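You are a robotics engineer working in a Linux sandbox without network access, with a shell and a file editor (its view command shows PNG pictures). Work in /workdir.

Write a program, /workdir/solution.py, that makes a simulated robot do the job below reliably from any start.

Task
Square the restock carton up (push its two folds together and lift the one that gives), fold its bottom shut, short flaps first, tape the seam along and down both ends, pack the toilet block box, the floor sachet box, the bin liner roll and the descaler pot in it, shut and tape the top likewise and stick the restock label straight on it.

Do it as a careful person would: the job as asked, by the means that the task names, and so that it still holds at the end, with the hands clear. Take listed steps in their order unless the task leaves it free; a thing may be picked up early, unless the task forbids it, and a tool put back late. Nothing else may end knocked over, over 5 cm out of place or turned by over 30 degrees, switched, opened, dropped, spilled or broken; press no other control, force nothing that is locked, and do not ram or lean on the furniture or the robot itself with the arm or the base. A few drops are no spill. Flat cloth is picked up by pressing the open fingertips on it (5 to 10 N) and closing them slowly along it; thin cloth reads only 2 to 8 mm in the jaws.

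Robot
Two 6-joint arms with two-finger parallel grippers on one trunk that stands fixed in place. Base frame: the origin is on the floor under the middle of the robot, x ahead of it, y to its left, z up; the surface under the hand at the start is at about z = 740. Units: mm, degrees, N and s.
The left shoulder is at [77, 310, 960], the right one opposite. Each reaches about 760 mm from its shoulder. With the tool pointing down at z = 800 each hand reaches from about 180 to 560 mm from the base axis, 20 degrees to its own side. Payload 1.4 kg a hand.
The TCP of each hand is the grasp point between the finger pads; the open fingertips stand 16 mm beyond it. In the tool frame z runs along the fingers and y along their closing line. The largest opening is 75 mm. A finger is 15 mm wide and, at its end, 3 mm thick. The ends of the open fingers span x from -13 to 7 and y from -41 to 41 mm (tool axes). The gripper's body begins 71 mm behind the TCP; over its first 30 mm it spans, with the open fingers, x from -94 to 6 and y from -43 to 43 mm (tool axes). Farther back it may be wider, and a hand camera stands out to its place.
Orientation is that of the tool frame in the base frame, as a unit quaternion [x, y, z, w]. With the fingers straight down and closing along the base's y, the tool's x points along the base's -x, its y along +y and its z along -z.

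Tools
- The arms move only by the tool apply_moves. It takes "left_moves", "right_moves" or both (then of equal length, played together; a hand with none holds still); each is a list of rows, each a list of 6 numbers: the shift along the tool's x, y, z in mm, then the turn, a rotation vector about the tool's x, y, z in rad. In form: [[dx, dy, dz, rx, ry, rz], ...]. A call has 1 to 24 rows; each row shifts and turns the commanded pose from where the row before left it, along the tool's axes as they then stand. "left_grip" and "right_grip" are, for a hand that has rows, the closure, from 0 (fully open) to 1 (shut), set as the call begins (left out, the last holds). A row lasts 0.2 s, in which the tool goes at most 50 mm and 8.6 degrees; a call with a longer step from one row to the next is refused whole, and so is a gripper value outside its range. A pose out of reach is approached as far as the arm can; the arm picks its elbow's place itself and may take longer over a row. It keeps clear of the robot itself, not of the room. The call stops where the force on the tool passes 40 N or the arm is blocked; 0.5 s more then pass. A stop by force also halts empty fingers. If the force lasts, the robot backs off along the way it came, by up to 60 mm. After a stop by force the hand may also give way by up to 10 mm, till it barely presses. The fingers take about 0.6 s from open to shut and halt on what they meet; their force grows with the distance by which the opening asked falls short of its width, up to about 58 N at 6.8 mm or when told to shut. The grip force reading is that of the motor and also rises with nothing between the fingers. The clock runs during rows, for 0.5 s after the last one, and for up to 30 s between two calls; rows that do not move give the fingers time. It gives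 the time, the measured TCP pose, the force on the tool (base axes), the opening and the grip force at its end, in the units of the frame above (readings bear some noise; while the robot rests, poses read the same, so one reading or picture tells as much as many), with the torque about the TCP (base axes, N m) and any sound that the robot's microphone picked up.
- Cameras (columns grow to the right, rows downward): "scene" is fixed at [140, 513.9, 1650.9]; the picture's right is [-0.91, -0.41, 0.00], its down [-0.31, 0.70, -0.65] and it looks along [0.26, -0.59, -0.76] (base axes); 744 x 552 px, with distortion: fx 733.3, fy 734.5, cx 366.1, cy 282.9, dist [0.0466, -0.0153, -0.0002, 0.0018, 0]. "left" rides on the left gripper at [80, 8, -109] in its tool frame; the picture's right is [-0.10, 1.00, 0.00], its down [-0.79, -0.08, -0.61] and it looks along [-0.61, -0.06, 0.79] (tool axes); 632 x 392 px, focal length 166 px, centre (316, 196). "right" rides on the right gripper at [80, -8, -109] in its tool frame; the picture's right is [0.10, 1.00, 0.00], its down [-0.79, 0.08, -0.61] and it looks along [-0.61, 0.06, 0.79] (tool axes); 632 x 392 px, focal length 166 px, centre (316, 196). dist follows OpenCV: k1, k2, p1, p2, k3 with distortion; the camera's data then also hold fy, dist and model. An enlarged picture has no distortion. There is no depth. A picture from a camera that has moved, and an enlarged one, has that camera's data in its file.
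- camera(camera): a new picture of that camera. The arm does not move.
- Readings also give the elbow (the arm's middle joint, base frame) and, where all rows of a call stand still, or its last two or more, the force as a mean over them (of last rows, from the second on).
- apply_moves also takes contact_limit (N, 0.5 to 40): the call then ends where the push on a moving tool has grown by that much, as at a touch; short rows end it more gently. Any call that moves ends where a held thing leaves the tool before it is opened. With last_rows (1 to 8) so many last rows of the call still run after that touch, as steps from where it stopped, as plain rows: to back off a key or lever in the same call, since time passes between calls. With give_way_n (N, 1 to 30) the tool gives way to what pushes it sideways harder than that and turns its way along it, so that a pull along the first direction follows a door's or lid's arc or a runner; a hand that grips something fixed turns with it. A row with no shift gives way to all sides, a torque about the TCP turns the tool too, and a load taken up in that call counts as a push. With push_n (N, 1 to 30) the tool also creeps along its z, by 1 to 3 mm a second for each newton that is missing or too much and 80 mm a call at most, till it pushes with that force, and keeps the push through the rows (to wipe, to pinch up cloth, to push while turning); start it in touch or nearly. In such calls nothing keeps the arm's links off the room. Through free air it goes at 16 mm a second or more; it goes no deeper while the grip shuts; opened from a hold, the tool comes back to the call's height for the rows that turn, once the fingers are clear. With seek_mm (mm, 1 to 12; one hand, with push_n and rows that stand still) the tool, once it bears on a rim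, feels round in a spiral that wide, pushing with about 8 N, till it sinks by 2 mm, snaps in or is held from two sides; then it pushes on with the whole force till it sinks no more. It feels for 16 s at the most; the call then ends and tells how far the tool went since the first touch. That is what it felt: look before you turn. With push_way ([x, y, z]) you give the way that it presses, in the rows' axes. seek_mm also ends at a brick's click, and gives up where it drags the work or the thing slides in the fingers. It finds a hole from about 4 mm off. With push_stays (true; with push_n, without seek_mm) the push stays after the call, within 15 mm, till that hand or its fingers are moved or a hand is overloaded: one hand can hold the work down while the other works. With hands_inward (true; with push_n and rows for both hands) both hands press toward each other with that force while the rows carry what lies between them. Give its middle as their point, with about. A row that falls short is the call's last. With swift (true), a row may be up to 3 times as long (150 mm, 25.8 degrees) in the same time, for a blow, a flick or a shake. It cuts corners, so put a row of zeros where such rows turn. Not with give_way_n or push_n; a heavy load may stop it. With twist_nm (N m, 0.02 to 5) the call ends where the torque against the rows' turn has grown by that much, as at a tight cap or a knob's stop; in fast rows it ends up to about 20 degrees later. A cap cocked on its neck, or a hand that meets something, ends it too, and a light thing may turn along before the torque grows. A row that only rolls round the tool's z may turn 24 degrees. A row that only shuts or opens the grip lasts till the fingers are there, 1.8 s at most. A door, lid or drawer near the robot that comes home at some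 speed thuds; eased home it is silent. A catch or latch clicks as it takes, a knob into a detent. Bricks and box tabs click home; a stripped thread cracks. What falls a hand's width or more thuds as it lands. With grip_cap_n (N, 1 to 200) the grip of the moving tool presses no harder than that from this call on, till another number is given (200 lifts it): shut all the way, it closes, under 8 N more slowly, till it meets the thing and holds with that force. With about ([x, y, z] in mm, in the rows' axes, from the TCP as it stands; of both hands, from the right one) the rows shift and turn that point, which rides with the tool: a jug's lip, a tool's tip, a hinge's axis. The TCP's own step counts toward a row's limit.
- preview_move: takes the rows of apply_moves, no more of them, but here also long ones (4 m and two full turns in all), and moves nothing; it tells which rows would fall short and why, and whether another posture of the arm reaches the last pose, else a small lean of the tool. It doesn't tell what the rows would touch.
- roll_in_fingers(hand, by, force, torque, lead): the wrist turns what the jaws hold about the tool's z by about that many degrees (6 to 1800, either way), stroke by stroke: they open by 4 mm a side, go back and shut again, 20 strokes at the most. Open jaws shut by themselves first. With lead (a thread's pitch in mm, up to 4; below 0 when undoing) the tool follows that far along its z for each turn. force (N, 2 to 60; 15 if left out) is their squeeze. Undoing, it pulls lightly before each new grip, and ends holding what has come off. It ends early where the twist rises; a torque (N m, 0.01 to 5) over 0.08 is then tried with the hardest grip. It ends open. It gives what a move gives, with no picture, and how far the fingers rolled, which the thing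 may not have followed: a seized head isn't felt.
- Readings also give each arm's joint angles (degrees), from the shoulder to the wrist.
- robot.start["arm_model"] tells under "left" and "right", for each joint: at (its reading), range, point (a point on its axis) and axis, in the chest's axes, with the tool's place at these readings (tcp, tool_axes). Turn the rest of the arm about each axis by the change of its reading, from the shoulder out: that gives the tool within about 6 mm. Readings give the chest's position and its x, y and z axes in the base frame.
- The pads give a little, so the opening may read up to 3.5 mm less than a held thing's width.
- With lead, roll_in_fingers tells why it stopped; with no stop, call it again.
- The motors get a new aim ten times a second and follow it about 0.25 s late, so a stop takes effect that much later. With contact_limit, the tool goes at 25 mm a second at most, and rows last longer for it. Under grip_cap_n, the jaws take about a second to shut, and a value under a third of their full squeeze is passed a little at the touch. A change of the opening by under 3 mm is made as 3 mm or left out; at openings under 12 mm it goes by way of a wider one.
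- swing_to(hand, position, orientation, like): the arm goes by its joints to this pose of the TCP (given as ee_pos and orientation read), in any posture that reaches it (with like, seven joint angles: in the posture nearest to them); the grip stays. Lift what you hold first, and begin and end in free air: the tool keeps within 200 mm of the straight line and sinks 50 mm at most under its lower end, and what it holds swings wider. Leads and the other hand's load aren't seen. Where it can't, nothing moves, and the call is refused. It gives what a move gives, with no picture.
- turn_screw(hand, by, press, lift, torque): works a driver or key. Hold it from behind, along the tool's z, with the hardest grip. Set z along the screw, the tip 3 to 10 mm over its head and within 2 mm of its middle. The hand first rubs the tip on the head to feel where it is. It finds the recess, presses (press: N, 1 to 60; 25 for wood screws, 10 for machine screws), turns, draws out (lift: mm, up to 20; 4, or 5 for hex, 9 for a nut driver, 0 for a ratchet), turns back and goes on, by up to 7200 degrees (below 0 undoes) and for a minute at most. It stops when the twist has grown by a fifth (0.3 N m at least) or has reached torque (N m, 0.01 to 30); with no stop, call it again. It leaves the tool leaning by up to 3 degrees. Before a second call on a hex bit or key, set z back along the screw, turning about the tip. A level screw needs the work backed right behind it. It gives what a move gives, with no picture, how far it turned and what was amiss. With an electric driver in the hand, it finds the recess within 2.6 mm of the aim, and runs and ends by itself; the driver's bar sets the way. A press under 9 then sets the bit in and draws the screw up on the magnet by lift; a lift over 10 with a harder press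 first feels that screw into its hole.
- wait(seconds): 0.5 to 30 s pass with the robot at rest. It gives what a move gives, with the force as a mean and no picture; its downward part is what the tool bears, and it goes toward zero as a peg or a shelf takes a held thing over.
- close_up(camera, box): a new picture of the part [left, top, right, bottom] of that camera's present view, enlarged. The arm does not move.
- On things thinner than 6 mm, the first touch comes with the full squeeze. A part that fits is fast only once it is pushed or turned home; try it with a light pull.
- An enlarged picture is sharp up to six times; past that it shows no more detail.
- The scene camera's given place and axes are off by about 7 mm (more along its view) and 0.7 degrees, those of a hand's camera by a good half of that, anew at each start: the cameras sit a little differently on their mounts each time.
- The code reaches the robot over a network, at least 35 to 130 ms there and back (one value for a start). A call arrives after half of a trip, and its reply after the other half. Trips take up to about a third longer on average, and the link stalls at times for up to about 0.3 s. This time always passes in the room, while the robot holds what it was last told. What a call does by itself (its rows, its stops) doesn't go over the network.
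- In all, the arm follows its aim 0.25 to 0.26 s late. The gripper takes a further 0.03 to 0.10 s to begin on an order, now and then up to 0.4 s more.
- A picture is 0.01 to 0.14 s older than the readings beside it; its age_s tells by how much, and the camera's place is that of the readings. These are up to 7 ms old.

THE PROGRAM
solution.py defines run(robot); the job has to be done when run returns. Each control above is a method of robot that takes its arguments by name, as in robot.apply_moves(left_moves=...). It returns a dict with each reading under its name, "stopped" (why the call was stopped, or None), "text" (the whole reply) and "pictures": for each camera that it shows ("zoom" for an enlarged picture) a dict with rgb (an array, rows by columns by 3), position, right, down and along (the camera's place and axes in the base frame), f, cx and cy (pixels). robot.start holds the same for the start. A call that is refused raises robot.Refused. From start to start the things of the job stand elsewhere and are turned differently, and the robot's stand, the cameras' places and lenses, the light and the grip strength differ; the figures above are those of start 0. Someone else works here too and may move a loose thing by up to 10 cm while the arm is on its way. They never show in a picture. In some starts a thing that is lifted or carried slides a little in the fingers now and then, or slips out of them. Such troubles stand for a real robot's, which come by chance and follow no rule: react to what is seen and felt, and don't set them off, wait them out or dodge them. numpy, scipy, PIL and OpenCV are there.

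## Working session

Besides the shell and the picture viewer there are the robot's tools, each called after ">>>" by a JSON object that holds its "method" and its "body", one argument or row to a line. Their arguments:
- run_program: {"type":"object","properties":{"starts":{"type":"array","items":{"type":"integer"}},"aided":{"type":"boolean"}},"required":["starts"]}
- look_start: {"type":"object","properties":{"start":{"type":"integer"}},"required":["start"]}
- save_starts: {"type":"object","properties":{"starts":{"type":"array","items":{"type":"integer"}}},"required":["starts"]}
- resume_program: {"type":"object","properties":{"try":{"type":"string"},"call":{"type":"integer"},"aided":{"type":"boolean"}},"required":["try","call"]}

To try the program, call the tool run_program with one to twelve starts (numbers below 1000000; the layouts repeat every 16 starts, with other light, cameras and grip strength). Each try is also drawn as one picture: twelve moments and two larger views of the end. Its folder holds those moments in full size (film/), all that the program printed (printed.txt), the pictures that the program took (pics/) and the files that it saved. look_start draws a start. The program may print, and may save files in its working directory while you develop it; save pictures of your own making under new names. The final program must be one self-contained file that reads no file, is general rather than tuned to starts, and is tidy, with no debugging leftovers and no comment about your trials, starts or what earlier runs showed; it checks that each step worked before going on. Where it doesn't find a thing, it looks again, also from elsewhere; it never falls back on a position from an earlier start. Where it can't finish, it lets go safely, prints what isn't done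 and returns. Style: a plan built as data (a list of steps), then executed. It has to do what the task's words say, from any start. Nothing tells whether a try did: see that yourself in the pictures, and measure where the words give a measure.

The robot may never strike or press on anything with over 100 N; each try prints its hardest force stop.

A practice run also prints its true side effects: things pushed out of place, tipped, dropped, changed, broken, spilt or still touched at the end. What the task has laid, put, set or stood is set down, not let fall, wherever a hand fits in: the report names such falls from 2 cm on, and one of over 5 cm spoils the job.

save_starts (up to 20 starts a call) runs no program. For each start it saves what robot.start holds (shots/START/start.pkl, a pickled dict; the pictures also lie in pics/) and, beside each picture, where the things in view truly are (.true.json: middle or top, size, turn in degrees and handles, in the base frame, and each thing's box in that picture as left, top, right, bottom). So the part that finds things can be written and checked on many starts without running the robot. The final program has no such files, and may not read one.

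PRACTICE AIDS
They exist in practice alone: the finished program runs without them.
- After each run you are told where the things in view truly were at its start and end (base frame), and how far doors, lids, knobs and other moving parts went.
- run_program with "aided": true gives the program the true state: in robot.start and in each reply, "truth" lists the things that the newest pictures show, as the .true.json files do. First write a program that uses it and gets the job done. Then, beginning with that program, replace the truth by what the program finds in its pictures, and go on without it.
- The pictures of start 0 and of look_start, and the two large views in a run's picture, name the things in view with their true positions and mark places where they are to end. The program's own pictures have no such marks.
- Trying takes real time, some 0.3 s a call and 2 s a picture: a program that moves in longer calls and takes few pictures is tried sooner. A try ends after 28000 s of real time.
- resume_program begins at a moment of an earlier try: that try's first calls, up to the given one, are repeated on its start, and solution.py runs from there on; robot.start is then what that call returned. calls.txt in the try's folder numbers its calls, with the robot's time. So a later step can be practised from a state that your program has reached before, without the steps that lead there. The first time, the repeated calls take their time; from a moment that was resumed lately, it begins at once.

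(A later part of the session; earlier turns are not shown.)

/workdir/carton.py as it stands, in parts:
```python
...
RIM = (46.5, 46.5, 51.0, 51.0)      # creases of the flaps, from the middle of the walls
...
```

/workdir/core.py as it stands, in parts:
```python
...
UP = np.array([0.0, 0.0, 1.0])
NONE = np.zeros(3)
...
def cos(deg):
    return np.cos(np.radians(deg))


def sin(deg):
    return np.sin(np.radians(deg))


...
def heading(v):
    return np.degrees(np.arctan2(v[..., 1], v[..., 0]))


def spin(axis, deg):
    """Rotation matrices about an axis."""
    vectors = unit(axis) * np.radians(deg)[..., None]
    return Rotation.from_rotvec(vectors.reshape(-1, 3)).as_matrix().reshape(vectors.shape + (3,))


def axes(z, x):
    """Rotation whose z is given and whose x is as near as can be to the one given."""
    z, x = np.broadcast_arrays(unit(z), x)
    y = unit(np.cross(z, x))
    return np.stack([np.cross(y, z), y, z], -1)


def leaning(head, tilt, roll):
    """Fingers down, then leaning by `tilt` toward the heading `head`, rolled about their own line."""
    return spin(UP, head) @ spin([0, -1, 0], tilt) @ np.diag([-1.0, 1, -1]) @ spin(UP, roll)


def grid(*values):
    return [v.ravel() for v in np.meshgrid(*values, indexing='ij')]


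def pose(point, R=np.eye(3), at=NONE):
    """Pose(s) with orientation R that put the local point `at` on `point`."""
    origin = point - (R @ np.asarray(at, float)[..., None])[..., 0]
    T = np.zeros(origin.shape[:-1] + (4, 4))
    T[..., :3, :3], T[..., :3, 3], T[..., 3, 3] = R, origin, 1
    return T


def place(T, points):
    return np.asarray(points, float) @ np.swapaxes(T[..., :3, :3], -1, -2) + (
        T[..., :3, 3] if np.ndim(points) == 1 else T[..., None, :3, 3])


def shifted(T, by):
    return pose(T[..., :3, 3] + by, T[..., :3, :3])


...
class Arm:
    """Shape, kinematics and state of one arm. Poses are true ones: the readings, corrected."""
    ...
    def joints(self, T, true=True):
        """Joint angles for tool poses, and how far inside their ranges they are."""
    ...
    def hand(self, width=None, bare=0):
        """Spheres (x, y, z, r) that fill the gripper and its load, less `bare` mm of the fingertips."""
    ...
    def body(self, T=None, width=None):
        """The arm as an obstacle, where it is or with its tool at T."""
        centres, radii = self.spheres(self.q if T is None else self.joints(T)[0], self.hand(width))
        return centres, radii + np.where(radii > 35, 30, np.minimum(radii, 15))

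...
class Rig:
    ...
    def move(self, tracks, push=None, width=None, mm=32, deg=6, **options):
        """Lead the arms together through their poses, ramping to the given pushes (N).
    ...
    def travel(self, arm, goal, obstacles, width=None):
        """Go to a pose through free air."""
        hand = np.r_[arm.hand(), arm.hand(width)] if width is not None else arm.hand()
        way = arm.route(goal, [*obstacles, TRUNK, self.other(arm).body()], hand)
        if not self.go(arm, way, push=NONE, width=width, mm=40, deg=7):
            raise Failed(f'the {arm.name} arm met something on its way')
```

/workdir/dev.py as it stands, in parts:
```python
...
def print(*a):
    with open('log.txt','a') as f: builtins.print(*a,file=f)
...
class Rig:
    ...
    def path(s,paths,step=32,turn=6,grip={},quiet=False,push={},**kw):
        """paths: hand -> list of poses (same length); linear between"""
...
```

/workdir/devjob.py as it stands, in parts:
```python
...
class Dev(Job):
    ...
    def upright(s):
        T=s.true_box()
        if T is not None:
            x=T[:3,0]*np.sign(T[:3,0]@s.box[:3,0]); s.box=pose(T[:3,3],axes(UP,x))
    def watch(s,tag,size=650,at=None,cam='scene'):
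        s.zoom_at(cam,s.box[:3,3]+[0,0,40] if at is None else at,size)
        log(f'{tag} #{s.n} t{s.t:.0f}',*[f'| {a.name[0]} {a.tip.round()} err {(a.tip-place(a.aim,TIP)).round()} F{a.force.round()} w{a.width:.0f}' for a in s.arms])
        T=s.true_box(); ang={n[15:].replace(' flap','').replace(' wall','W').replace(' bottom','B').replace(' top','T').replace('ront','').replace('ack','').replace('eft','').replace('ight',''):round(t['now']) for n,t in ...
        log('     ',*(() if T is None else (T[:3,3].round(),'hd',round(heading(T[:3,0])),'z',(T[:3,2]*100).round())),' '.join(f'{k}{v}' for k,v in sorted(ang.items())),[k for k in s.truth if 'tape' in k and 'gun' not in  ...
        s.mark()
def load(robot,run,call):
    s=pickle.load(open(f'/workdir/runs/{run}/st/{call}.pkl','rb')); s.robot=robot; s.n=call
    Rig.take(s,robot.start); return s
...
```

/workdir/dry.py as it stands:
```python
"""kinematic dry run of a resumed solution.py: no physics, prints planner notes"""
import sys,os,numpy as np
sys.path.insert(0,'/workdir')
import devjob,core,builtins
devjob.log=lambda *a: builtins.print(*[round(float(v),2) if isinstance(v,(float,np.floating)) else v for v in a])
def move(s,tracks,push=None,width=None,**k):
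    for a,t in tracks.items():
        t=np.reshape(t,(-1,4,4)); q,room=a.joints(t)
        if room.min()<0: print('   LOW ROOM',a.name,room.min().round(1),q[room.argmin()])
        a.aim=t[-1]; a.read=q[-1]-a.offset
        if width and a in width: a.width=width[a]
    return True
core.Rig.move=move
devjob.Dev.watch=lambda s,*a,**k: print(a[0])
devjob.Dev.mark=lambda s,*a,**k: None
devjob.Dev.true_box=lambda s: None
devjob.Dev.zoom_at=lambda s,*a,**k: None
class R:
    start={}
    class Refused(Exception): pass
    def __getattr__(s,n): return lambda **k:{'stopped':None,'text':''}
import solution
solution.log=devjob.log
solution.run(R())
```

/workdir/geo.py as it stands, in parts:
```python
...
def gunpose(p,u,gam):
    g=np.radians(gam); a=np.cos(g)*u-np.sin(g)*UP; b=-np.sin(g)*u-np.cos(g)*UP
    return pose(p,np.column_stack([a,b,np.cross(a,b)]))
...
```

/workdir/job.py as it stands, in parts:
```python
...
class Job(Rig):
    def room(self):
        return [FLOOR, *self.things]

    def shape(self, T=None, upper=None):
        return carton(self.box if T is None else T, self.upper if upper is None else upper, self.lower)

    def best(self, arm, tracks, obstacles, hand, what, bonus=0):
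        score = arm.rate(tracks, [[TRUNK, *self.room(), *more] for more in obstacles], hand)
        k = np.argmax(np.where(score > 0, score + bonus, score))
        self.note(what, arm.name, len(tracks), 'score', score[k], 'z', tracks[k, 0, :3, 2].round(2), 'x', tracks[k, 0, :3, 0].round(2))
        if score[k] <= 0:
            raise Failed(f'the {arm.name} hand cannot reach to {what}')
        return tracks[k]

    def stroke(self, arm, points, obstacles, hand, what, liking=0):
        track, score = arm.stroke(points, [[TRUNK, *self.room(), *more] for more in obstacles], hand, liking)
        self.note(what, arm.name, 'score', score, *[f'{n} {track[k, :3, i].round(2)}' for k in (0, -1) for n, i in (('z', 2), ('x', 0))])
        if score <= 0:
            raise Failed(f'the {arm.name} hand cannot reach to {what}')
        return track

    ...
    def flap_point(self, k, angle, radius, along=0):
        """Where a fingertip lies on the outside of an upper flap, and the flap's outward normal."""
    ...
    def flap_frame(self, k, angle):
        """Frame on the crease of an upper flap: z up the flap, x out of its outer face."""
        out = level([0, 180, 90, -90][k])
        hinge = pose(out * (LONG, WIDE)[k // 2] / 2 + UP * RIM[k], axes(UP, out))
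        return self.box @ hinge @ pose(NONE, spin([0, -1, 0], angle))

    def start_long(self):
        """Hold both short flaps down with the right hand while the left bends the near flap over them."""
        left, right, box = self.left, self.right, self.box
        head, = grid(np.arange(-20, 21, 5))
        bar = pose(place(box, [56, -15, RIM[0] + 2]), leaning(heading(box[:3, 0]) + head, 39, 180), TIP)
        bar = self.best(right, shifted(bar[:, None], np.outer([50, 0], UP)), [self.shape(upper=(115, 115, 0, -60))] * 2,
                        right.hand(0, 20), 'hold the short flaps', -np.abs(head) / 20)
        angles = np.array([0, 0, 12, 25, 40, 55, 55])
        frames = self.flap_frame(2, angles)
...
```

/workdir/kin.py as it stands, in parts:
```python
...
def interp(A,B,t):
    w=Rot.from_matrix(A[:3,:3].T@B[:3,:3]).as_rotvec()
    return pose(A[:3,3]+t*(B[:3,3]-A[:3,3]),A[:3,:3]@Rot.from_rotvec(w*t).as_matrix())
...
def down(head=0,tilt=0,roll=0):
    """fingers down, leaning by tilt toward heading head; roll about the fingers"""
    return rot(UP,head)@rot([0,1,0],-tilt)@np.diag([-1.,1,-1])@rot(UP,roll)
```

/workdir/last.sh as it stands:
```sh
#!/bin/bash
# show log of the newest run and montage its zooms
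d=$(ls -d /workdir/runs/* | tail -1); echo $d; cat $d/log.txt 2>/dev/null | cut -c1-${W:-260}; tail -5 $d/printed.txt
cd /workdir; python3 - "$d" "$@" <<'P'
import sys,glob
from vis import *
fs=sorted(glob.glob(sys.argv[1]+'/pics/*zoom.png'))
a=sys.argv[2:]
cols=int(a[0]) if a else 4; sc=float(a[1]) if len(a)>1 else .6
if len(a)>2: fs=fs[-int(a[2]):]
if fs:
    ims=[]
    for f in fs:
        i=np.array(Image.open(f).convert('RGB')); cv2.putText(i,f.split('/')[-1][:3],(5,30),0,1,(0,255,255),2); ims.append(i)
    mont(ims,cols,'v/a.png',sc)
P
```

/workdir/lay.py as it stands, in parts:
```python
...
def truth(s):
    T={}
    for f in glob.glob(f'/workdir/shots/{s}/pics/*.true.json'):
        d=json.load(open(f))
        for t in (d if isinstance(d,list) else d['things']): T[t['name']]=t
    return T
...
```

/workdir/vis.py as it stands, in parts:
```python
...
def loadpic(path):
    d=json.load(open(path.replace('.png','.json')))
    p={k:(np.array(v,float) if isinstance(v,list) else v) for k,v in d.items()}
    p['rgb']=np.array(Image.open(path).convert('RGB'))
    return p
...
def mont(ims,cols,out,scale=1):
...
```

View /workdir/runs/035_start0/film.png

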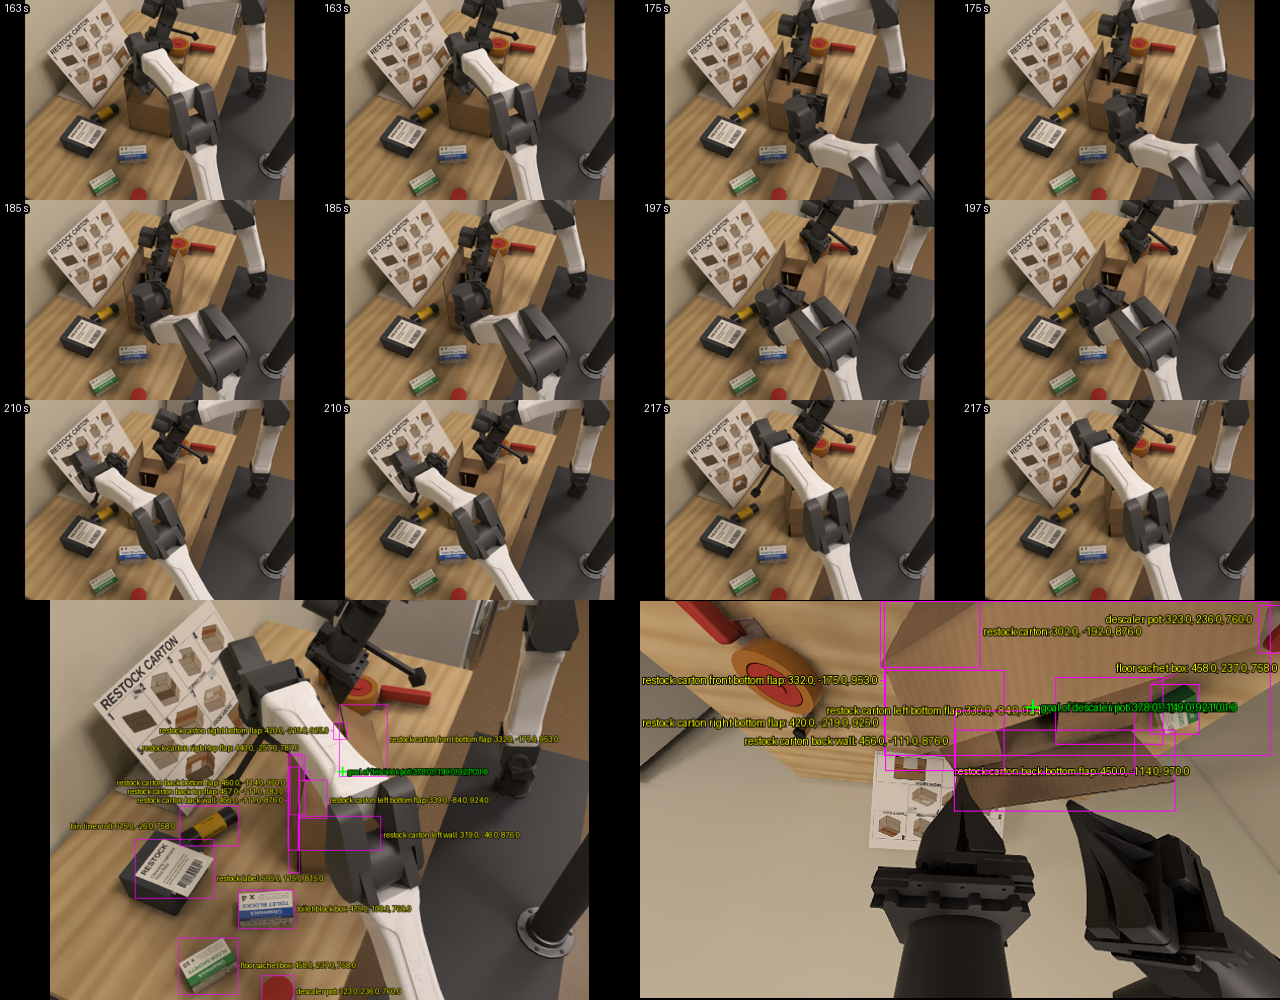

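```bash
cd /workdir; cat > solution.py <<'E'
import sys; sys.path.insert(0,'/workdir')
from devjob import *
@guard
def run(robot):
    j=load(robot,'035_start0',121); self=j; left,right=j.arms
    angles = np.r_[-12, 0, 15, 30, 45, 60, 75, 90]
    points, normals = self.flap_point(3, angles, np.interp(angles, [0, 90], [70, 60]), 50)
    shapes = [self.shape(upper=(90, 90, 90, max(a, 0) + 8)) + [right.body()] for a in angles]
    far = self.stroke(left, points, shapes, left.hand(0, 20), 'fold a long flap')
    forces = -normals * np.interp(angles, [0, 15, 30, 75, 90], [0, 4.5, 4.5, 3, 5])[:, None]
    for k in range(1,8):
        self.move({left:far[k],right:right.aim},{left:forces[k],right:-9*UP-forces[k]*[1,1,0]},mm=8)
        self.watch(f'{angles[k]}',cam='right',at=left.tip,size=400)
E
```

```text
(no output)
```

>>> {"method": "resume_program", "body": {
  "try": "035_start0",
  "call": 121,
  "aided": true
}}

```text
start 0: the program ran to its end; ended at 219 s after 14 calls; force stops 0; side effects: restock carton back bottom is still touched; restock carton front bottom is still touched; picture: runs/036_start0/film.png
truly, at the start (base frame, mm): restock carton middle [420.0, -135.0, 742.0], turned -90.0 degrees; toilet block box middle [415.0, 100.0, 760.0], turned 28.0 degrees; restock carton inside top [375.0, -135.0, 828.0], turned -90.0 degrees; floor sachet box middle [458.0, 237.0, 758.0], turned 58.0 degrees; bin liner roll middle [613.0, -26.0, 758.0], turned -118.0 degrees; descaler pot middle [323.0, 236.0, 760.0], turned -176.0 degrees; restock label middle [595.0, 115.0, 815.0], turned -90.0 degrees; restock carton back bottom flap middle [326.0, -305.0, 752.0], turned to 0.0 degrees (shut 90.0, open 0.0); red tape gun middle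 [449.0, -571.0, 769.0], turned 10.0 degrees; restock carton back wall middle [420.0, -305.0, 752.0], turned to 178.0 degrees (shut 90.0, open 0.0); restock carton back top flap middle [514.0, -305.0, 752.0], turned to 0.0 degrees (shut 90.0, open 0.0); restock carton front bottom flap middle [326.0, -135.0, 742.0], turned to 0.0 degrees (shut 90.0, open 0.0)
truly, at the end (base frame, mm): restock carton middle [326.0, -161.0, 876.0], turned -77.0 degrees; toilet block box middle [415.0, 100.0, 760.0], turned 28.0 degrees; restock carton inside top [410.0, -143.0, 921.0], turned -77.0 degrees; floor sachet box middle [458.0, 237.0, 758.0], turned 58.0 degrees; bin liner roll middle [615.0, -26.0, 758.0], turned -116.0 degrees; descaler pot middle [323.0, 236.0, 760.0], turned -176.0 degrees; restock label middle [595.0, 115.0, 815.0], turned -90.0 degrees; restock carton right bottom flap middle [429.0, -221.0, 923.0], turned to 90.0 degrees (shut 90.0, open 0.0); restock carton back bottom flap middle [478.0, -132.0, 966.0], turned to 24.4 degrees (shut 90.0, open 0.0); restock carton front bottom flap middle [368.0, -152.0, 927.0], turned to 90.3 degrees (shut 90.0, open 0.0); restock carton left bottom flap middle [393.0, -68.0, 923.0], turned to 90.0 degrees (shut 90.0, open 0.0); restock carton right wall middle [437.0, -264.0, 876.0], turned to 88.5 degrees (shut 90.0, open 0.0); restock carton back wall middle [496.0, -128.0, 876.0], turned to 91.5 degrees (shut 90.0, open 0.0); restock carton left wall middle [384.0, -26.0, 876.0], turned to 88.5 degrees (shut 90.0, open 0.0); restock carton right top flap middle [437.0, -264.0, 786.0], turned to -0.0 degrees (shut 90.0, open 0.0); restock carton front top flap middle [330.0, -160.0, 782.0], turned to 6.2 degrees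 (shut 90.0, open 0.0)
truly, parts that move: restock carton back bottom flap turns from 90 (shut) to 0 (open) degrees: 0 at the start, -1.4 to 24.4 on the way, 24.4 at the end; restock carton back wall turns from 90 (shut) to 0 (open) degrees: 178 at the start, 88.6 to 178 on the way, 91.5 at the end; restock carton back top flap turns from 90 (shut) to 0 (open) degrees: 0 at the start, 0 to 2.7 on the way, 1.2 at the end; restock carton front bottom flap turns from 90 (shut) to 0 (open) degrees: 0 at the start, -1.4 to 90.3 on the way, 90.3 at the end; restock carton left bottom flap turns from 90 (shut) to 0 (open) degrees: 64.8 at the start, 64.8 to 97.8 on the way, 90 at the end; restock carton right bottom flap turns from 90 (shut) to 0 (open) degrees: 78.9 at the start, 78.9 to 98.2 on the way, 90 at the end; restock carton left wall turns from 90 (shut) to 0 (open) degrees: 88.3 at the start, 88.3 to 91.4 on the way, 88.5 at the end; restock carton right wall turns from 90 (shut) to 0 (open) degrees: 88.3 at the start, 88.3 to 91.4 on the way, 88.5 at the end
```

```bash
cd /workdir; ./last.sh 4 .6 7
```

```text
/workdir/runs/036_start0
   fold a long flap left score 0.86 z [-0.1 -0.9 -0.3] x [ 0.2  0.3 -0.9] z [-0.1 -0.7 -0.7] x [ 0.2  0.6 -0.7]
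0 #123 t212 | l [507. -75. 997.] err [ 7.  3. -0.] F[-12.   6.  -6.] w0 | r [ 411. -215.  932.] err [ 2. -1. -0.] F[-1.  0. 12.] w0
      [ 423. -142.  876.] hd 99 z [  -1.   -1. -100.] bB3 bW89 fB90 fT2 lB90 lW91 rB90 rT0 rW91 
15 #125 t213 | l [490. -80. 995.] err [6. 1. 0.] F[14. -1.  4.] w0 | r [ 412. -215.  933.] err [2. 0. 0.] F[-6. -1.  9.] w0
      [ 423. -142.  876.] hd 100 z [  -1.   -1. -100.] bB14 bW89 fB90 fT2 lB90 lW91 rB90 rT0 rW91 
30 #127 t214 | l [480. -81. 993.] err [12.  2.  6.] F[-2.  6. -1.] w0 | r [ 410. -214.  933.] err [1. 1. 0.] F[-2.  0. 12.] w0
      [ 417. -143.  876.] hd 102 z [  -0.   -0. -100.] bB15 bW91 fB90 fT2 lB90 lW89 rB90 rT0 rW89 
45 #129 t216 | l [478. -83. 986.] err [23.  3.  9.] F[11. -3.  6.] w0 | r [ 408. -214.  933.] err [-1.  0.  0.] F[-1.  1. 13.] w0
      [ 416. -143.  876.] hd 102 z [  -0.   -0. -100.] bB18 bW92 fB90 fT3 lB90 lW88 rB90 rT0 rW88 
60 #131 t217 | l [475. -84. 978.] err [31.  3. 15.] F[ 8. -0.  6.] w0 | r [ 405. -215.  932.] err [-4. -0. -0.] F[-4. -2. 12.] w0
      [ 413. -144.  876.] hd 102 z [  -0.   -0. -100.] bB19 bW92 fB90 fT5 lB90 lW88 rB90 rT0 rW88 
75 #133 t218 | l [475. -86. 969.] err [36.  2. 21.] F[12. -3.  7.] w0 | r [ 403. -215.  932.] err [-6. -1. -0.] F[-1. -0. 13.] w0
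      [ 411. -145.  876.] hd 102 z [   0.    0. -100.] bB22 bW92 fB90 fT6 lB90 lW88 rB90 rT0 rW88 
90 #135 t219 | l [474. -86. 963.] err [37.  2. 31.] F[ 7.  1. 11.] w0 | r [ 403. -216.  932.] err [-6. -1. -0.] F[ 2.  1. 14.] w0
      [ 411. -145.  876.] hd 102 z [  -0.    0. -100.] bB24 bW92 fB90 fT6 lB90 lW88 rB90 rT0 rW88 
```

View /workdir/v/a.png

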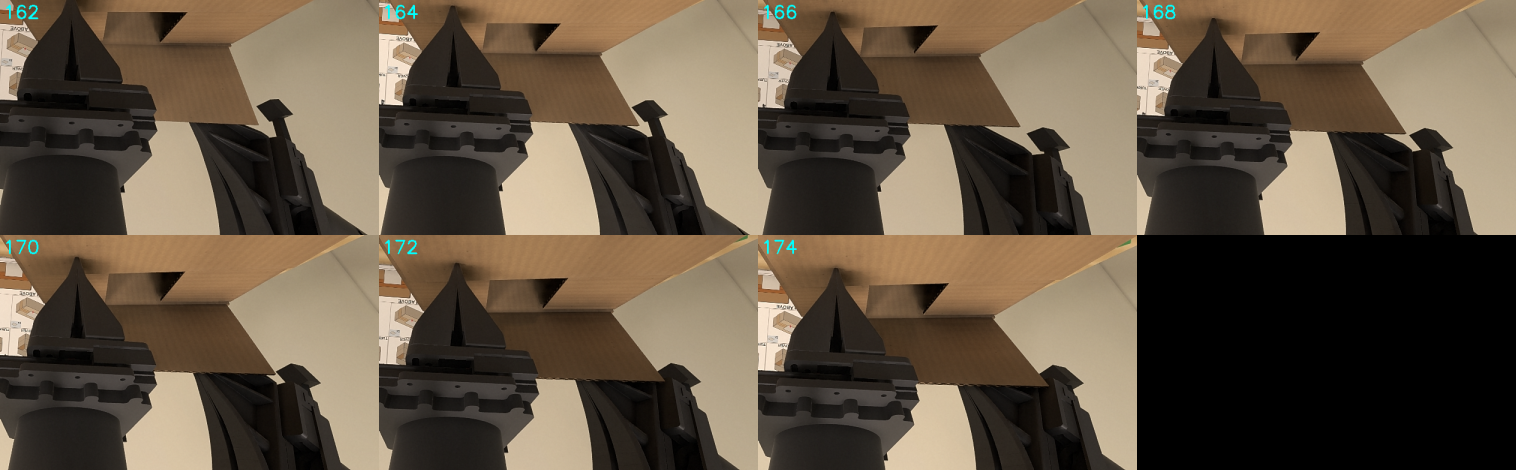

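```bash
cd /workdir; sed -n '60,200p' geo.py; ls runs | tail -20; ls v | head -50
```

```text
            out+=[down(hd,t,r+hd) for r in range(0,360,step)]
    return np.array(out)
ROBOT=[box('plate',(0,0,895),(250,800,40))]+[box('base',(60,y,950),(90,90,110)) for y in ()]
def gunpose(p,u,gam):
    g=np.radians(gam); a=np.cos(g)*u-np.sin(g)*UP; b=-np.sin(g)*u-np.cos(g)*UP
    return pose(p,np.column_stack([a,b,np.cross(a,b)]))
def grasp(a,tau,flip=1,dc=0):
    t=np.radians(tau); z=np.array([np.sin(t),0,-np.cos(t)])
    return pose([a,33.5,dc],frame(z,[-flip*np.cos(t),0,-flip*np.sin(t)]))
017_start0
018_start0
019_start0
020_start0
021_start0
022_start0
023_start0
024_start0
025_start0
026_start0
027_start0
028_start0
029_start0
030_start0
031_start0
032_start0
033_start0
034_start0
035_start0
036_start0
006_start0.png
006_start16.png
a.png
b.png
m0.png
m1.png
vox0.npy
vox1.npy
```

```bash
cd /workdir; python3 - <<'E'
s=open('job.py').read()
s=s[:s.index("    def start_long(self):")]+'''    def pinch_track(self, k, angles, others):
        """Poses in which the left hand holds the end of a long flap at these angles; first and last stand back."""
        side = 1 if k == 2 else -1
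        skew, flip = grid(np.arange(40, 91, 10), [1, -1])
        jaws = spin([side, 0, 0], skew) @ axes(-UP, flip[:, None] * [0, 1, 0])
        tracks = self.flap_frame(k, np.array(angles)) @ pose([0, -100 * side, 64], jaws)[:, None]
        tracks[:, [0, -1]] = tracks[:, [0, -1]] @ pose(-60 * UP)
        shape = self.shape(upper=(90, 90, *self.upper[2:]))
        del shape[3 * k + 1]
        return self.best(self.left, tracks, [shape + more for more in others], self.left.hand(24, 20), 'bend a long flap')

    def fold_near(self):
        """Hold both short flaps down with the right hand while the left bends the near flap over them."""
        left, right, box = self.left, self.right, self.box
        head, = grid(np.arange(-20, 21, 5))
        bar = pose(place(box, [56, -15, RIM[0] + 2]), leaning(heading(box[:3, 0]) + head, 39, 180), TIP)
        bar = self.best(right, shifted(bar[:, None], np.outer([50, 0], UP)), [self.shape(upper=(115, 115, 0, -60))] * 2,
                        right.hand(0, 20), 'hold the short flaps', -np.abs(head) / 20)
        track = self.pinch_track(2, [0, 0, 20, 38, 55, 55], [[right.body(bar[1], 0)]] * 4 + [[]] * 2)
        self.travel(left, track[0], self.room() + self.shape(), 50)
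        self.travel(right, bar[0], self.room() + self.shape(), 0)
        self.go(left, track[1], mm=15)
        self.go(left, track[1], width=0)
        self.go(left, track[1], push=-7 * UP)
        self.go(right, bar[1], push=-3 * UP, mm=8)
        self.go(left, track[2:4], push=-6 * UP, mm=6, deg=3)
        self.go(right, shifted(bar[1] @ pose(-20 * UP), 80 * UP), push=NONE, mm=12)
        self.go(left, track[4], push=-5 * UP, mm=6, deg=3)
        self.watch('out')
        self.upper = (88, 88, 55, 0)
        angles = np.r_[30, 45, 57, 70, 80, 90]
        points, normals = self.flap_point(2, angles, 64, -70)
        forces = -normals * np.array([0, 0, 3, 5, 6, 9])[:, None]
        shapes = [self.shape(upper=(90, 90, max(a, 55) + 8, 0)) + [left.body()] for a in angles]
        near = self.stroke(right, points, shapes, right.hand(0, 20), 'fold a long flap')
        self.travel(right, near[0], self.room() + self.shape(), 0)
        self.go(right, near[1:3], push=forces[1:3], mm=8)
        self.go(left, left.aim, push=NONE, width=30)
        self.go(left, track[5], mm=12)
        self.go(right, near[3:], push=forces[3:], mm=8)
        self.upper = (90, 90, 90, 0)
        self.watch('near shut')

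    def fold_far(self):
        left, right = self.left, self.right
        track = self.pinch_track(3, [0, 0, 25, 50, 70, 50, 36, 36], [[right.body()]] * 8)
        self.travel(left, track[0], self.room() + self.shape(), 50)
        self.go(left, track[1], mm=15)
        self.go(left, track[1], width=0)
        self.go(left, track[2:5], push=np.outer([-5, -5, -5], UP), mm=6, deg=3)
        self.watch('bent')
        self.go(left, track[5:7], push=NONE, mm=8, deg=4)
        self.go(left, left.aim, width=30)
        self.go(left, track[7], mm=12)
        self.upper = (90, 90, 90, 36)
        self.watch('free')

    def hold_flaps(self):
        """Shut the far flap with the open left hand, which then bears on both sides of the seam."""
        left, right, box = self.left, self.right, self.box
        angles = np.r_[10, 30, 45, 60, 75, 90]
        points, normals = self.flap_point(3, angles, 64, 85)
        tilt, flip = grid(np.arange(0, 61, 10), [0, 180])
        R = leaning(heading(box[:3, 0]) + 180, tilt, flip)
        tracks = pose(points + 22 * box[:3, 1] - 2 * normals, R[:, None], TIP)
        shapes = [self.shape(upper=(90, 90, 90, 90)) + [right.body()] for a in angles]
        track = self.best(left, tracks, shapes, left.hand(44, 25), 'hold the flaps')
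        forces = -normals * np.array([0, 0, 2.5, 5, 6.5, 10])[:, None]
        self.travel(left, track[0], self.room() + self.shape(), 44)
        self.go(left, track[1:], push=forces[1:], mm=8)
        self.watch('far shut')
        self.move({left: left.aim, right: right.aim}, {left: -15 * UP, right: NONE})
        self.go(right, shifted(right.aim, 40 * UP), mm=12)
        self.upper = (90, 90, 90, 90)
        self.watch('held')
'''
open('job.py','w').write(s)
E
cat > solution.py <<'E'
import sys; sys.path.insert(0,'/workdir')
from devjob import *
@guard
def run(robot):
    j=load(robot,'029_start0',97); j.upright(); j.upper=(65,79,0,0)
    j.fold_near(); j.fold_far(); j.hold_flaps()
E
python3 dry.py
```

```text
   hold the short flaps right 9 score 0.95 z [-0.1  0.6 -0.8] x [-0.1  0.8  0.6]
   bend a long flap left 12 score 1.02 z [ 0.1 -1.  -0.2] x [-0.   0.2 -1. ]
out
   fold a long flap right score 1.85 z [ 0.4  0.  -0.9] x [-0.9  0.  -0.4] z [ 0.4  0.  -0.9] x [-0.9  0.  -0.4]
near shut
   bend a long flap left 12 score 0.28 z [ 0.1 -0.9 -0.5] x [-0.1  0.5 -0.9]
bent
free
   hold the flaps left 14 score 0.97 z [ 0.1 -0.6 -0.8] x [-0.1  0.8 -0.6]
far shut
held
```

>>> {"method": "resume_program", "body": {
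  "try": "029_start0",
  "call": 97,
  "aided": true
}}

```text
start 0: the program ran to its end; ended at 233 s after 34 calls; force stops 0; side effects: restock carton back bottom is still touched; restock carton front bottom is still touched; picture: runs/037_start0/film.png
truly, at the start (base frame, mm): restock carton middle [420.0, -135.0, 742.0], turned -90.0 degrees; toilet block box middle [415.0, 100.0, 760.0], turned 28.0 degrees; restock carton inside top [375.0, -135.0, 828.0], turned -90.0 degrees; floor sachet box middle [458.0, 237.0, 758.0], turned 58.0 degrees; bin liner roll middle [613.0, -26.0, 758.0], turned -118.0 degrees; descaler pot middle [323.0, 236.0, 760.0], turned -176.0 degrees; restock label middle [595.0, 115.0, 815.0], turned -90.0 degrees; restock carton back bottom flap middle [326.0, -305.0, 752.0], turned to 0.0 degrees (shut 90.0, open 0.0); red tape gun middle [449.0, -571.0, 769.0], turned 10.0 degrees; restock carton back wall middle [420.0, -305.0, 752.0], turned to 178.0 degrees (shut 90.0, open 0.0); restock carton back top flap middle [514.0, -305.0, 752.0], turned to 0.0 degrees (shut 90.0, open 0.0); restock carton front bottom flap middle [326.0, -135.0, 742.0], turned to 0.0 degrees (shut 90.0, open 0.0)
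truly, at the end (base frame, mm): restock carton middle [335.0, -156.0, 876.0], turned -79.0 degrees; toilet block box middle [415.0, 100.0, 760.0], turned 28.0 degrees; restock carton inside top [420.0, -140.0, 921.0], turned -79.0 degrees; floor sachet box middle [458.0, 237.0, 758.0], turned 58.0 degrees; bin liner roll middle [615.0, -26.0, 758.0], turned -116.0 degrees; descaler pot middle [323.0, 236.0, 760.0], turned -176.0 degrees; restock label middle [595.0, 115.0, 815.0], turned -90.0 degrees; restock carton left bottom flap middle [405.0, -64.0, 923.0], turned to 90.0 degrees (shut 90.0, open 0.0); restock carton right bottom flap middle [435.0, -218.0, 923.0], turned to 90.0 degrees (shut 90.0, open 0.0); restock carton left wall middle [397.0, -21.0, 876.0], turned to 89.6 degrees (shut 90.0, open 0.0); restock carton front bottom flap middle [377.0, -148.0, 927.0], turned to 90.3 degrees (shut 90.0, open 0.0); restock carton back bottom flap middle [463.0, -133.0, 928.0], turned to 88.4 degrees (shut 90.0, open 0.0); restock carton right wall middle [443.0, -261.0, 876.0], turned to 89.6 degrees (shut 90.0, open 0.0); restock carton back wall middle [505.0, -125.0, 876.0], turned to 90.4 degrees (shut 90.0, open 0.0); restock carton left top flap middle [398.0, -21.0, 786.0], turned to 0.5 degrees (shut 90.0, open 0.0); restock carton back top flap middle [505.0, -125.0, 783.0], turned to 0.7 degrees (shut 90.0, open 0.0)
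truly, parts that move: restock carton back bottom flap turns from 90 (shut) to 0 (open) degrees: 0 at the start, -1.4 to 88.4 on the way, 88.4 at the end; restock carton back wall turns from 90 (shut) to 0 (open) degrees: 178 at the start, 89.8 to 178 on the way, 90.4 at the end; restock carton back top flap turns from 90 (shut) to 0 (open) degrees: 0 at the start, 0 to 1.8 on the way, 0.7 at the end; restock carton front bottom flap turns from 90 (shut) to 0 (open) degrees: 0 at the start, -1.4 to 90.3 on the way, 90.3 at the end; restock carton left bottom flap turns from 90 (shut) to 0 (open) degrees: 64.8 at the start, 64.8 to 97.3 on the way, 90 at the end; restock carton right bottom flap turns from 90 (shut) to 0 (open) degrees: 78.9 at the start, 78.9 to 97.8 on the way, 90 at the end; restock carton left wall turns from 90 (shut) to 0 (open) degrees: 88.3 at the start, 88.3 to 90.2 on the way, 89.6 at the end; restock carton right wall turns from 90 (shut) to 0 (open) degrees: 88.3 at the start, 88.3 to 90.2 on the way, 89.6 at the end
```

```bash
cd /workdir; ./last.sh 3 .55 6
```

```text
/workdir/runs/037_start0
   hold the short flaps right 9 score 1.22 z [-0.1  0.6 -0.8] x [-0.1  0.8  0.6]
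   bend a long flap left 12 score 1.35 z [ 0.2 -1.  -0.2] x [-0.   0.2 -1. ]
out #108 t189 | l [372. -63. 963.] err [-1. -1. -1.] F[-3.  2.  5.] w3 | r [ 426.  -99. 1017.] err [-1. -2. -3.] F[-0.  1. -2.] w0
      [ 419. -142.  876.] hd 98 z [  -1.    0. -100.] bB-1 bW90 fB54 fT1 lB87 lT0 lW90 rB88 rW90 
   fold a long flap right score 1.86 z [ 0.4  0.  -0.9] x [-0.9  0.  -0.4] z [ 0.4  0.  -0.9] x [-0.9  0.  -0.4]
near shut #115 t202 | l [371.  -2. 970.] err [-1. -1.  1.] F[ 1. -2. -1.] w30 | r [ 412. -215.  932.] err [ 1. -0. -0.] F[ 2.  1. 11.] w0
      [ 423. -141.  876.] hd 99 z [  -1.   -0. -100.] bB-1 bW90 fB90 fT2 lB90 lW90 rB90 rT0 rW90 
   bend a long flap left 12 score 0.28 z [ 0.1 -0.8 -0.5] x [-0.1  0.5 -0.9]
bent #121 t216 | l [438. -48. 946.] err [ 2.  1. -1.] F[ 3. -3.  8.] w3 | r [ 410. -215.  932.] err [-1. -0. -0.] F[ 0.  1. 13.] w0
      [ 420. -141.  876.] hd 100 z [   0.    0. -100.] bB70 bW90 fB90 lB90 lT0 lW90 rB90 rT0 rW90 
free #125 t221 | l [ 430.    1. 1000.] err [-0. -1.  1.] F[ 3. -4. -1.] w30 | r [ 410. -214.  932.] err [-1.  0. -0.] F[ 1.  1. 11.] w0
      [ 420. -141.  876.] hd 100 z [  -0.   -0. -100.] bB34 bW90 fB90 fT2 lB90 lW90 rB90 rT0 rW90 
   hold the flaps left 14 score 0.97 z [ 0.1 -0.6 -0.8] x [-0.1  0.8 -0.6]
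far shut #128 t230 | l [413. -58. 936.] err [7. 1. 5.] F[-1.  2. 10.] w44 | r [ 410. -214.  932.] err [-1.  0. -0.] F[ 1.  1. 12.] w0
      [ 419. -141.  876.] hd 101 z [  -0.   -0. -100.] bB88 bW90 fB90 lB90 lT0 lW90 rB90 rT0 rW90 
held #131 t232 | l [411. -56. 934.] err [5. 2. 3.] F[ 1.  1. 15.] w44 | r [ 409. -215.  972.] err [-2. -1.  0.] F[-0.  1. -3.] w0
      [ 420. -140.  876.] hd 101 z [   0.    0. -100.] bB88 bT1 bW90 fB90 lB90 lT0 lW90 rB90 rW90 
```

View /workdir/v/a.png

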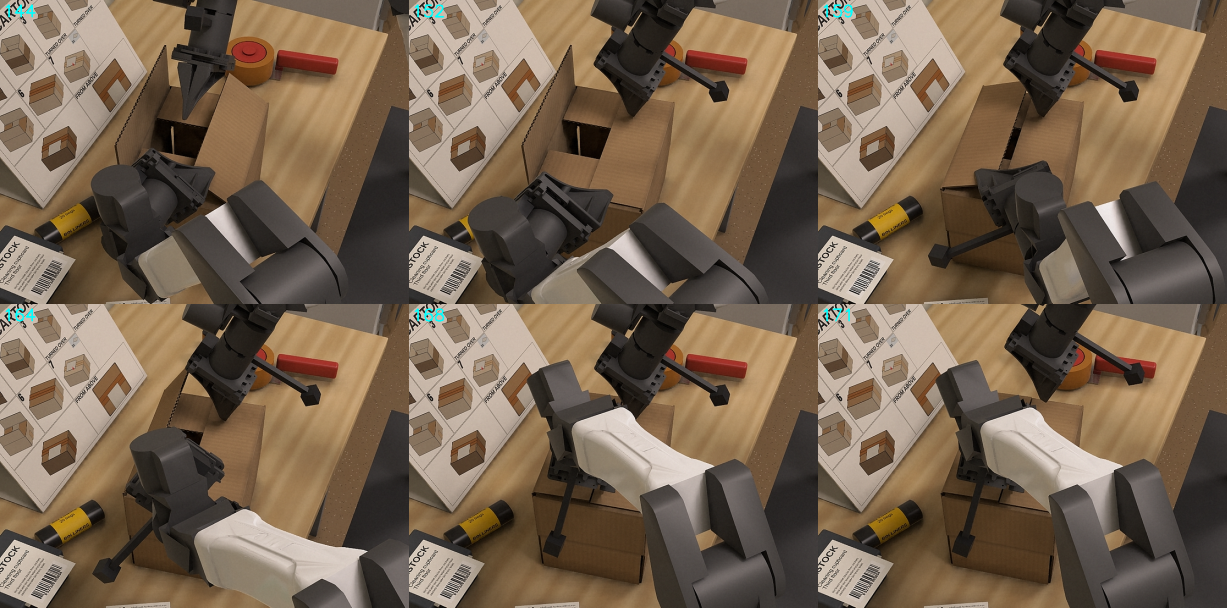

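```bash
cd /workdir
cat lay.py | head -20; cat >> carton.py <<'E'
GUN = np.array([(0, 0, c, 12) for c in (-17, 0, 17)] + [(-12, 22, c, 7) for c in (-20, 20)]
               + [(a, b, c, 14) for a, b in ((-25, 8), (-50, 14)) for c in (-15, 15)]
               + [(-105 + 25 * cos(t), 59 + 25 * sin(t), 0, 33) for t in range(0, 360, 60)]
               + [(a, 33.5, 0, 18) for a in (-175, -200, -225, -255, -280)], float)
HANDLE = np.array([-235, 33.5, 0])
def grasp(a, tau, flip):
    return pose([a, HANDLE[1], 0], axes([sin(tau), 0, -cos(tau)], [-flip, 0, 0]))
def gun_pose(box, x, z, gam):
    gam = np.asarray(gam, float)
    R = spin([0, 1, 0], gam) @ np.array([[1, 0, 0], [0, 0, 1.], [0, -1, 0]])
    return box @ pose(np.stack([x, 0 * gam, z], -1), R)
E
cat > d4.py <<'E'
from devjob import *
from lay import truth
import geo
print(gun_pose(np.eye(4),0.,0.,120)[:3,:3],geo.gunpose(NONE,np.array([1.,0,0]),120)[:3,:3])
a=Arm('right')
for s in range(16):
    t=truth(s); g=t['red tape gun']; h=np.array(g['handles'][0]); G=pose(h,spin(UP,g['yaw']),HANDLE)
    out=[]
    for aa,tau,flip in ((-195,0,-1),(-195,15,-1),(-195,30,-1),(-195,-20,-1),(-240,0,-1),(-200,45,1),(-200,15,1)):
        q,r=a.joints(G@grasp(aa,tau,flip)); out.append(f'{r:4.0f}({q[5]:4.0f})')
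    c=t['restock carton']
    print(s,h[:2],g['yaw'],'armhd',round(heading(h-[60,-300,0])),*out,'carton',c['centre'][:2],c['yaw'])
E
python3 d4.py
```

```text
import json,glob
def truth(s):
    T={}
    for f in glob.glob(f'/workdir/shots/{s}/pics/*.true.json'):
        d=json.load(open(f))
        for t in (d if isinstance(d,list) else d['things']): T[t['name']]=t
    return T
if __name__=='__main__':
  for s in range(16):
    T=truth(s)
    print(s,*[f"{n.split()[-2][:3]+n.split()[-1][:3]}:{int(T[n]['centre'][0])},{int(T[n]['centre'][1])},{int(T[n]['yaw'])}" for n in ['restock carton','red tape gun','restock label','toilet block box','floor sachet box','bin liner roll','descaler pot'] if n in T])
[[-0.5 -0.9  0. ]
 [ 0.   0.   1. ]
 [-0.9  0.5  0. ]] [[-0.5 -0.9  0. ]
 [-0.   0.   1. ]
 [-0.9  0.5 -0. ]]
0 [ 360. -604.] 10.0 armhd -45   -6( 124)   -2( 120)    0( 118)  -14( 132)   -1( 119)   50( -52)   50( -51) carton [420.0, -135.0] -90.0Traceback (most recent call last):
  File "/workdir/d4.py", line 7, in <module>
    t=truth(s); g=t['red tape gun']; h=np.array(g['handles'][0]); G=pose(h,spin(UP,g['yaw']),HANDLE)
                  ~^^^^^^^^^^^^^^^^
KeyError: 'red tape gun'
```

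```bash
cd /workdir; python3 - <<'E'
s=open('lay.py').read()
s=s.replace("T[t['name']]=t\n","T[t['name']]=t\n    for n in list(T):\n        if n.endswith('tape gun'): T['red tape gun']=T[n]\n")
open('lay.py','w').write(s)
E
python3 d4.py | tail -16; python3 lay.py
```

```text
[[-0.5 -0.9  0. ]
 [ 0.   0.   1. ]
 [-0.9  0.5  0. ]] [[-0.5 -0.9  0. ]
 [-0.   0.   1. ]
 [-0.9  0.5 -0. ]]
0 [ 360. -604.] 10.0 armhd -45   -6( 124)   -2( 120)    0( 118)  -14( 132)   -1( 119)   50( -52)   50( -51) carton [420.0, -135.0] -90.0
0 rescar:420,-135,-90 tapgun:449,-571,10 reslab:595,115,-90 blobox:415,100,28 sacbox:458,237,58 linrol:613,-26,-118 despot:323,236,-176
1 rescar:494,-76,-60 reslab:748,93,-67 blobox:417,139,-17 sacbox:554,183,84 linrol:458,308,-130 despot:576,290,150
2 rescar:373,-120,-97 reslab:579,194,-105 blobox:296,132,-75 sacbox:403,83,-142 linrol:275,302,-86 despot:372,310,21
3 rescar:445,-81,-95 reslab:610,218,-121 blobox:295,161,71 sacbox:407,116,-104 linrol:286,319,-54 despot:471,304,151
4 rescar:528,-138,-91 reslab:665,113,-91 blobox:523,133,-23 sacbox:325,-61,50 linrol:613,249,-164 despot:394,131,-111
5 rescar:327,-169,-147 reslab:727,-107,-164 blobox:483,9,-18 sacbox:623,205,-138 linrol:642,-16,-151 despot:421,92,120
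6 rescar:501,-135,-79 reslab:726,149,-87 blobox:502,60,-27 sacbox:576,195,142 linrol:429,190,-56 despot:636,92,126
7 rescar:470,-35,-90 reslab:645,215,-90 blobox:365,351,-37 sacbox:362,162,135 linrol:390,265,1 despot:559,176,116
8 rescar:486,-176,-97 reslab:725,60,-61 blobox:419,19,143 sacbox:599,65,126 linrol:377,199,-83 despot:454,117,-105
9 rescar:520,-235,-90 reslab:695,15,-90 blobox:388,-42,-91 sacbox:515,-21,132 linrol:508,161,-145 despot:609,25,66
10 rescar:452,-285,-73 reslab:647,-44,-64 blobox:355,-53,-99 sacbox:501,1,21 linrol:421,129,30 despot:617,158,140
11 reslab:749,39,-60 blobox:410,25,-13 sacbox:549,75,25 linrol:408,142,35 despot:518,255,-44
12 reslab:645,15,-90 blobox:375,-35,-2 sacbox:507,-65,15 linrol:332,86,68 despot:549,46,6
13 reslab:645,115,-90 blobox:413,52,-89 sacbox:512,168,-58 linrol:341,87,-95 despot:394,235,109
14 rescar:373,-67,-66 reslab:583,125,-106 blobox:300,134,-165 sacbox:419,158,-141 linrol:518,317,11 despot:269,247,-105
15 rescar:503,-111,-97 reslab:634,104,-73 blobox:321,54,-54 sacbox:338,255,-12 linrol:325,160,-13 despot:446,122,-168Traceback (most recent call last):
  File "/workdir/d4.py", line 7, in <module>
    t=truth(s); g=t['red tape gun']; h=np.array(g['handles'][0]); G=pose(h,spin(UP,g['yaw']),HANDLE)
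                  ~^^^^^^^^^^^^^^^^
KeyError: 'red tape gun'
```

```bash
cd /workdir; python3 - <<'E'
from lay import truth
for s in range(16):
    T=truth(s)
    print(s,[ (n,t.get('centre'),t.get('yaw'),t.get('size'),t.get('handles')) for n,t in T.items() if not any(k in n for k in('restock','toilet','sachet','liner','descaler'))])
E
python3 - <<'E'
import sys; sys.path.insert(0,'/workdir')
from vis import *
mont([loadpic(f'/workdir/shots/{s}/pics/000_scene.png')['rgb'] for s in range(16)],4,'/workdir/v/a.png',.55)
E
```

```text
0 [('red tape gun', [449.0, -571.0, 769.0], 10.0, [307.0, 125.0, 58.0], [[360.0, -604.0, 769.0]])]
1 []
2 [('label feeder', [604.0, 187.0, 777.0], -105.0, [120.0, 118.0, 75.0], None)]
3 []
4 []
5 [('carton leaflet', [493.0, -480.0, 873.0], -135.0, [420.0, 193.0, 265.0], None)]
6 []
7 []
8 []
9 []
10 []
11 []
12 []
13 []
14 []
15 []
```

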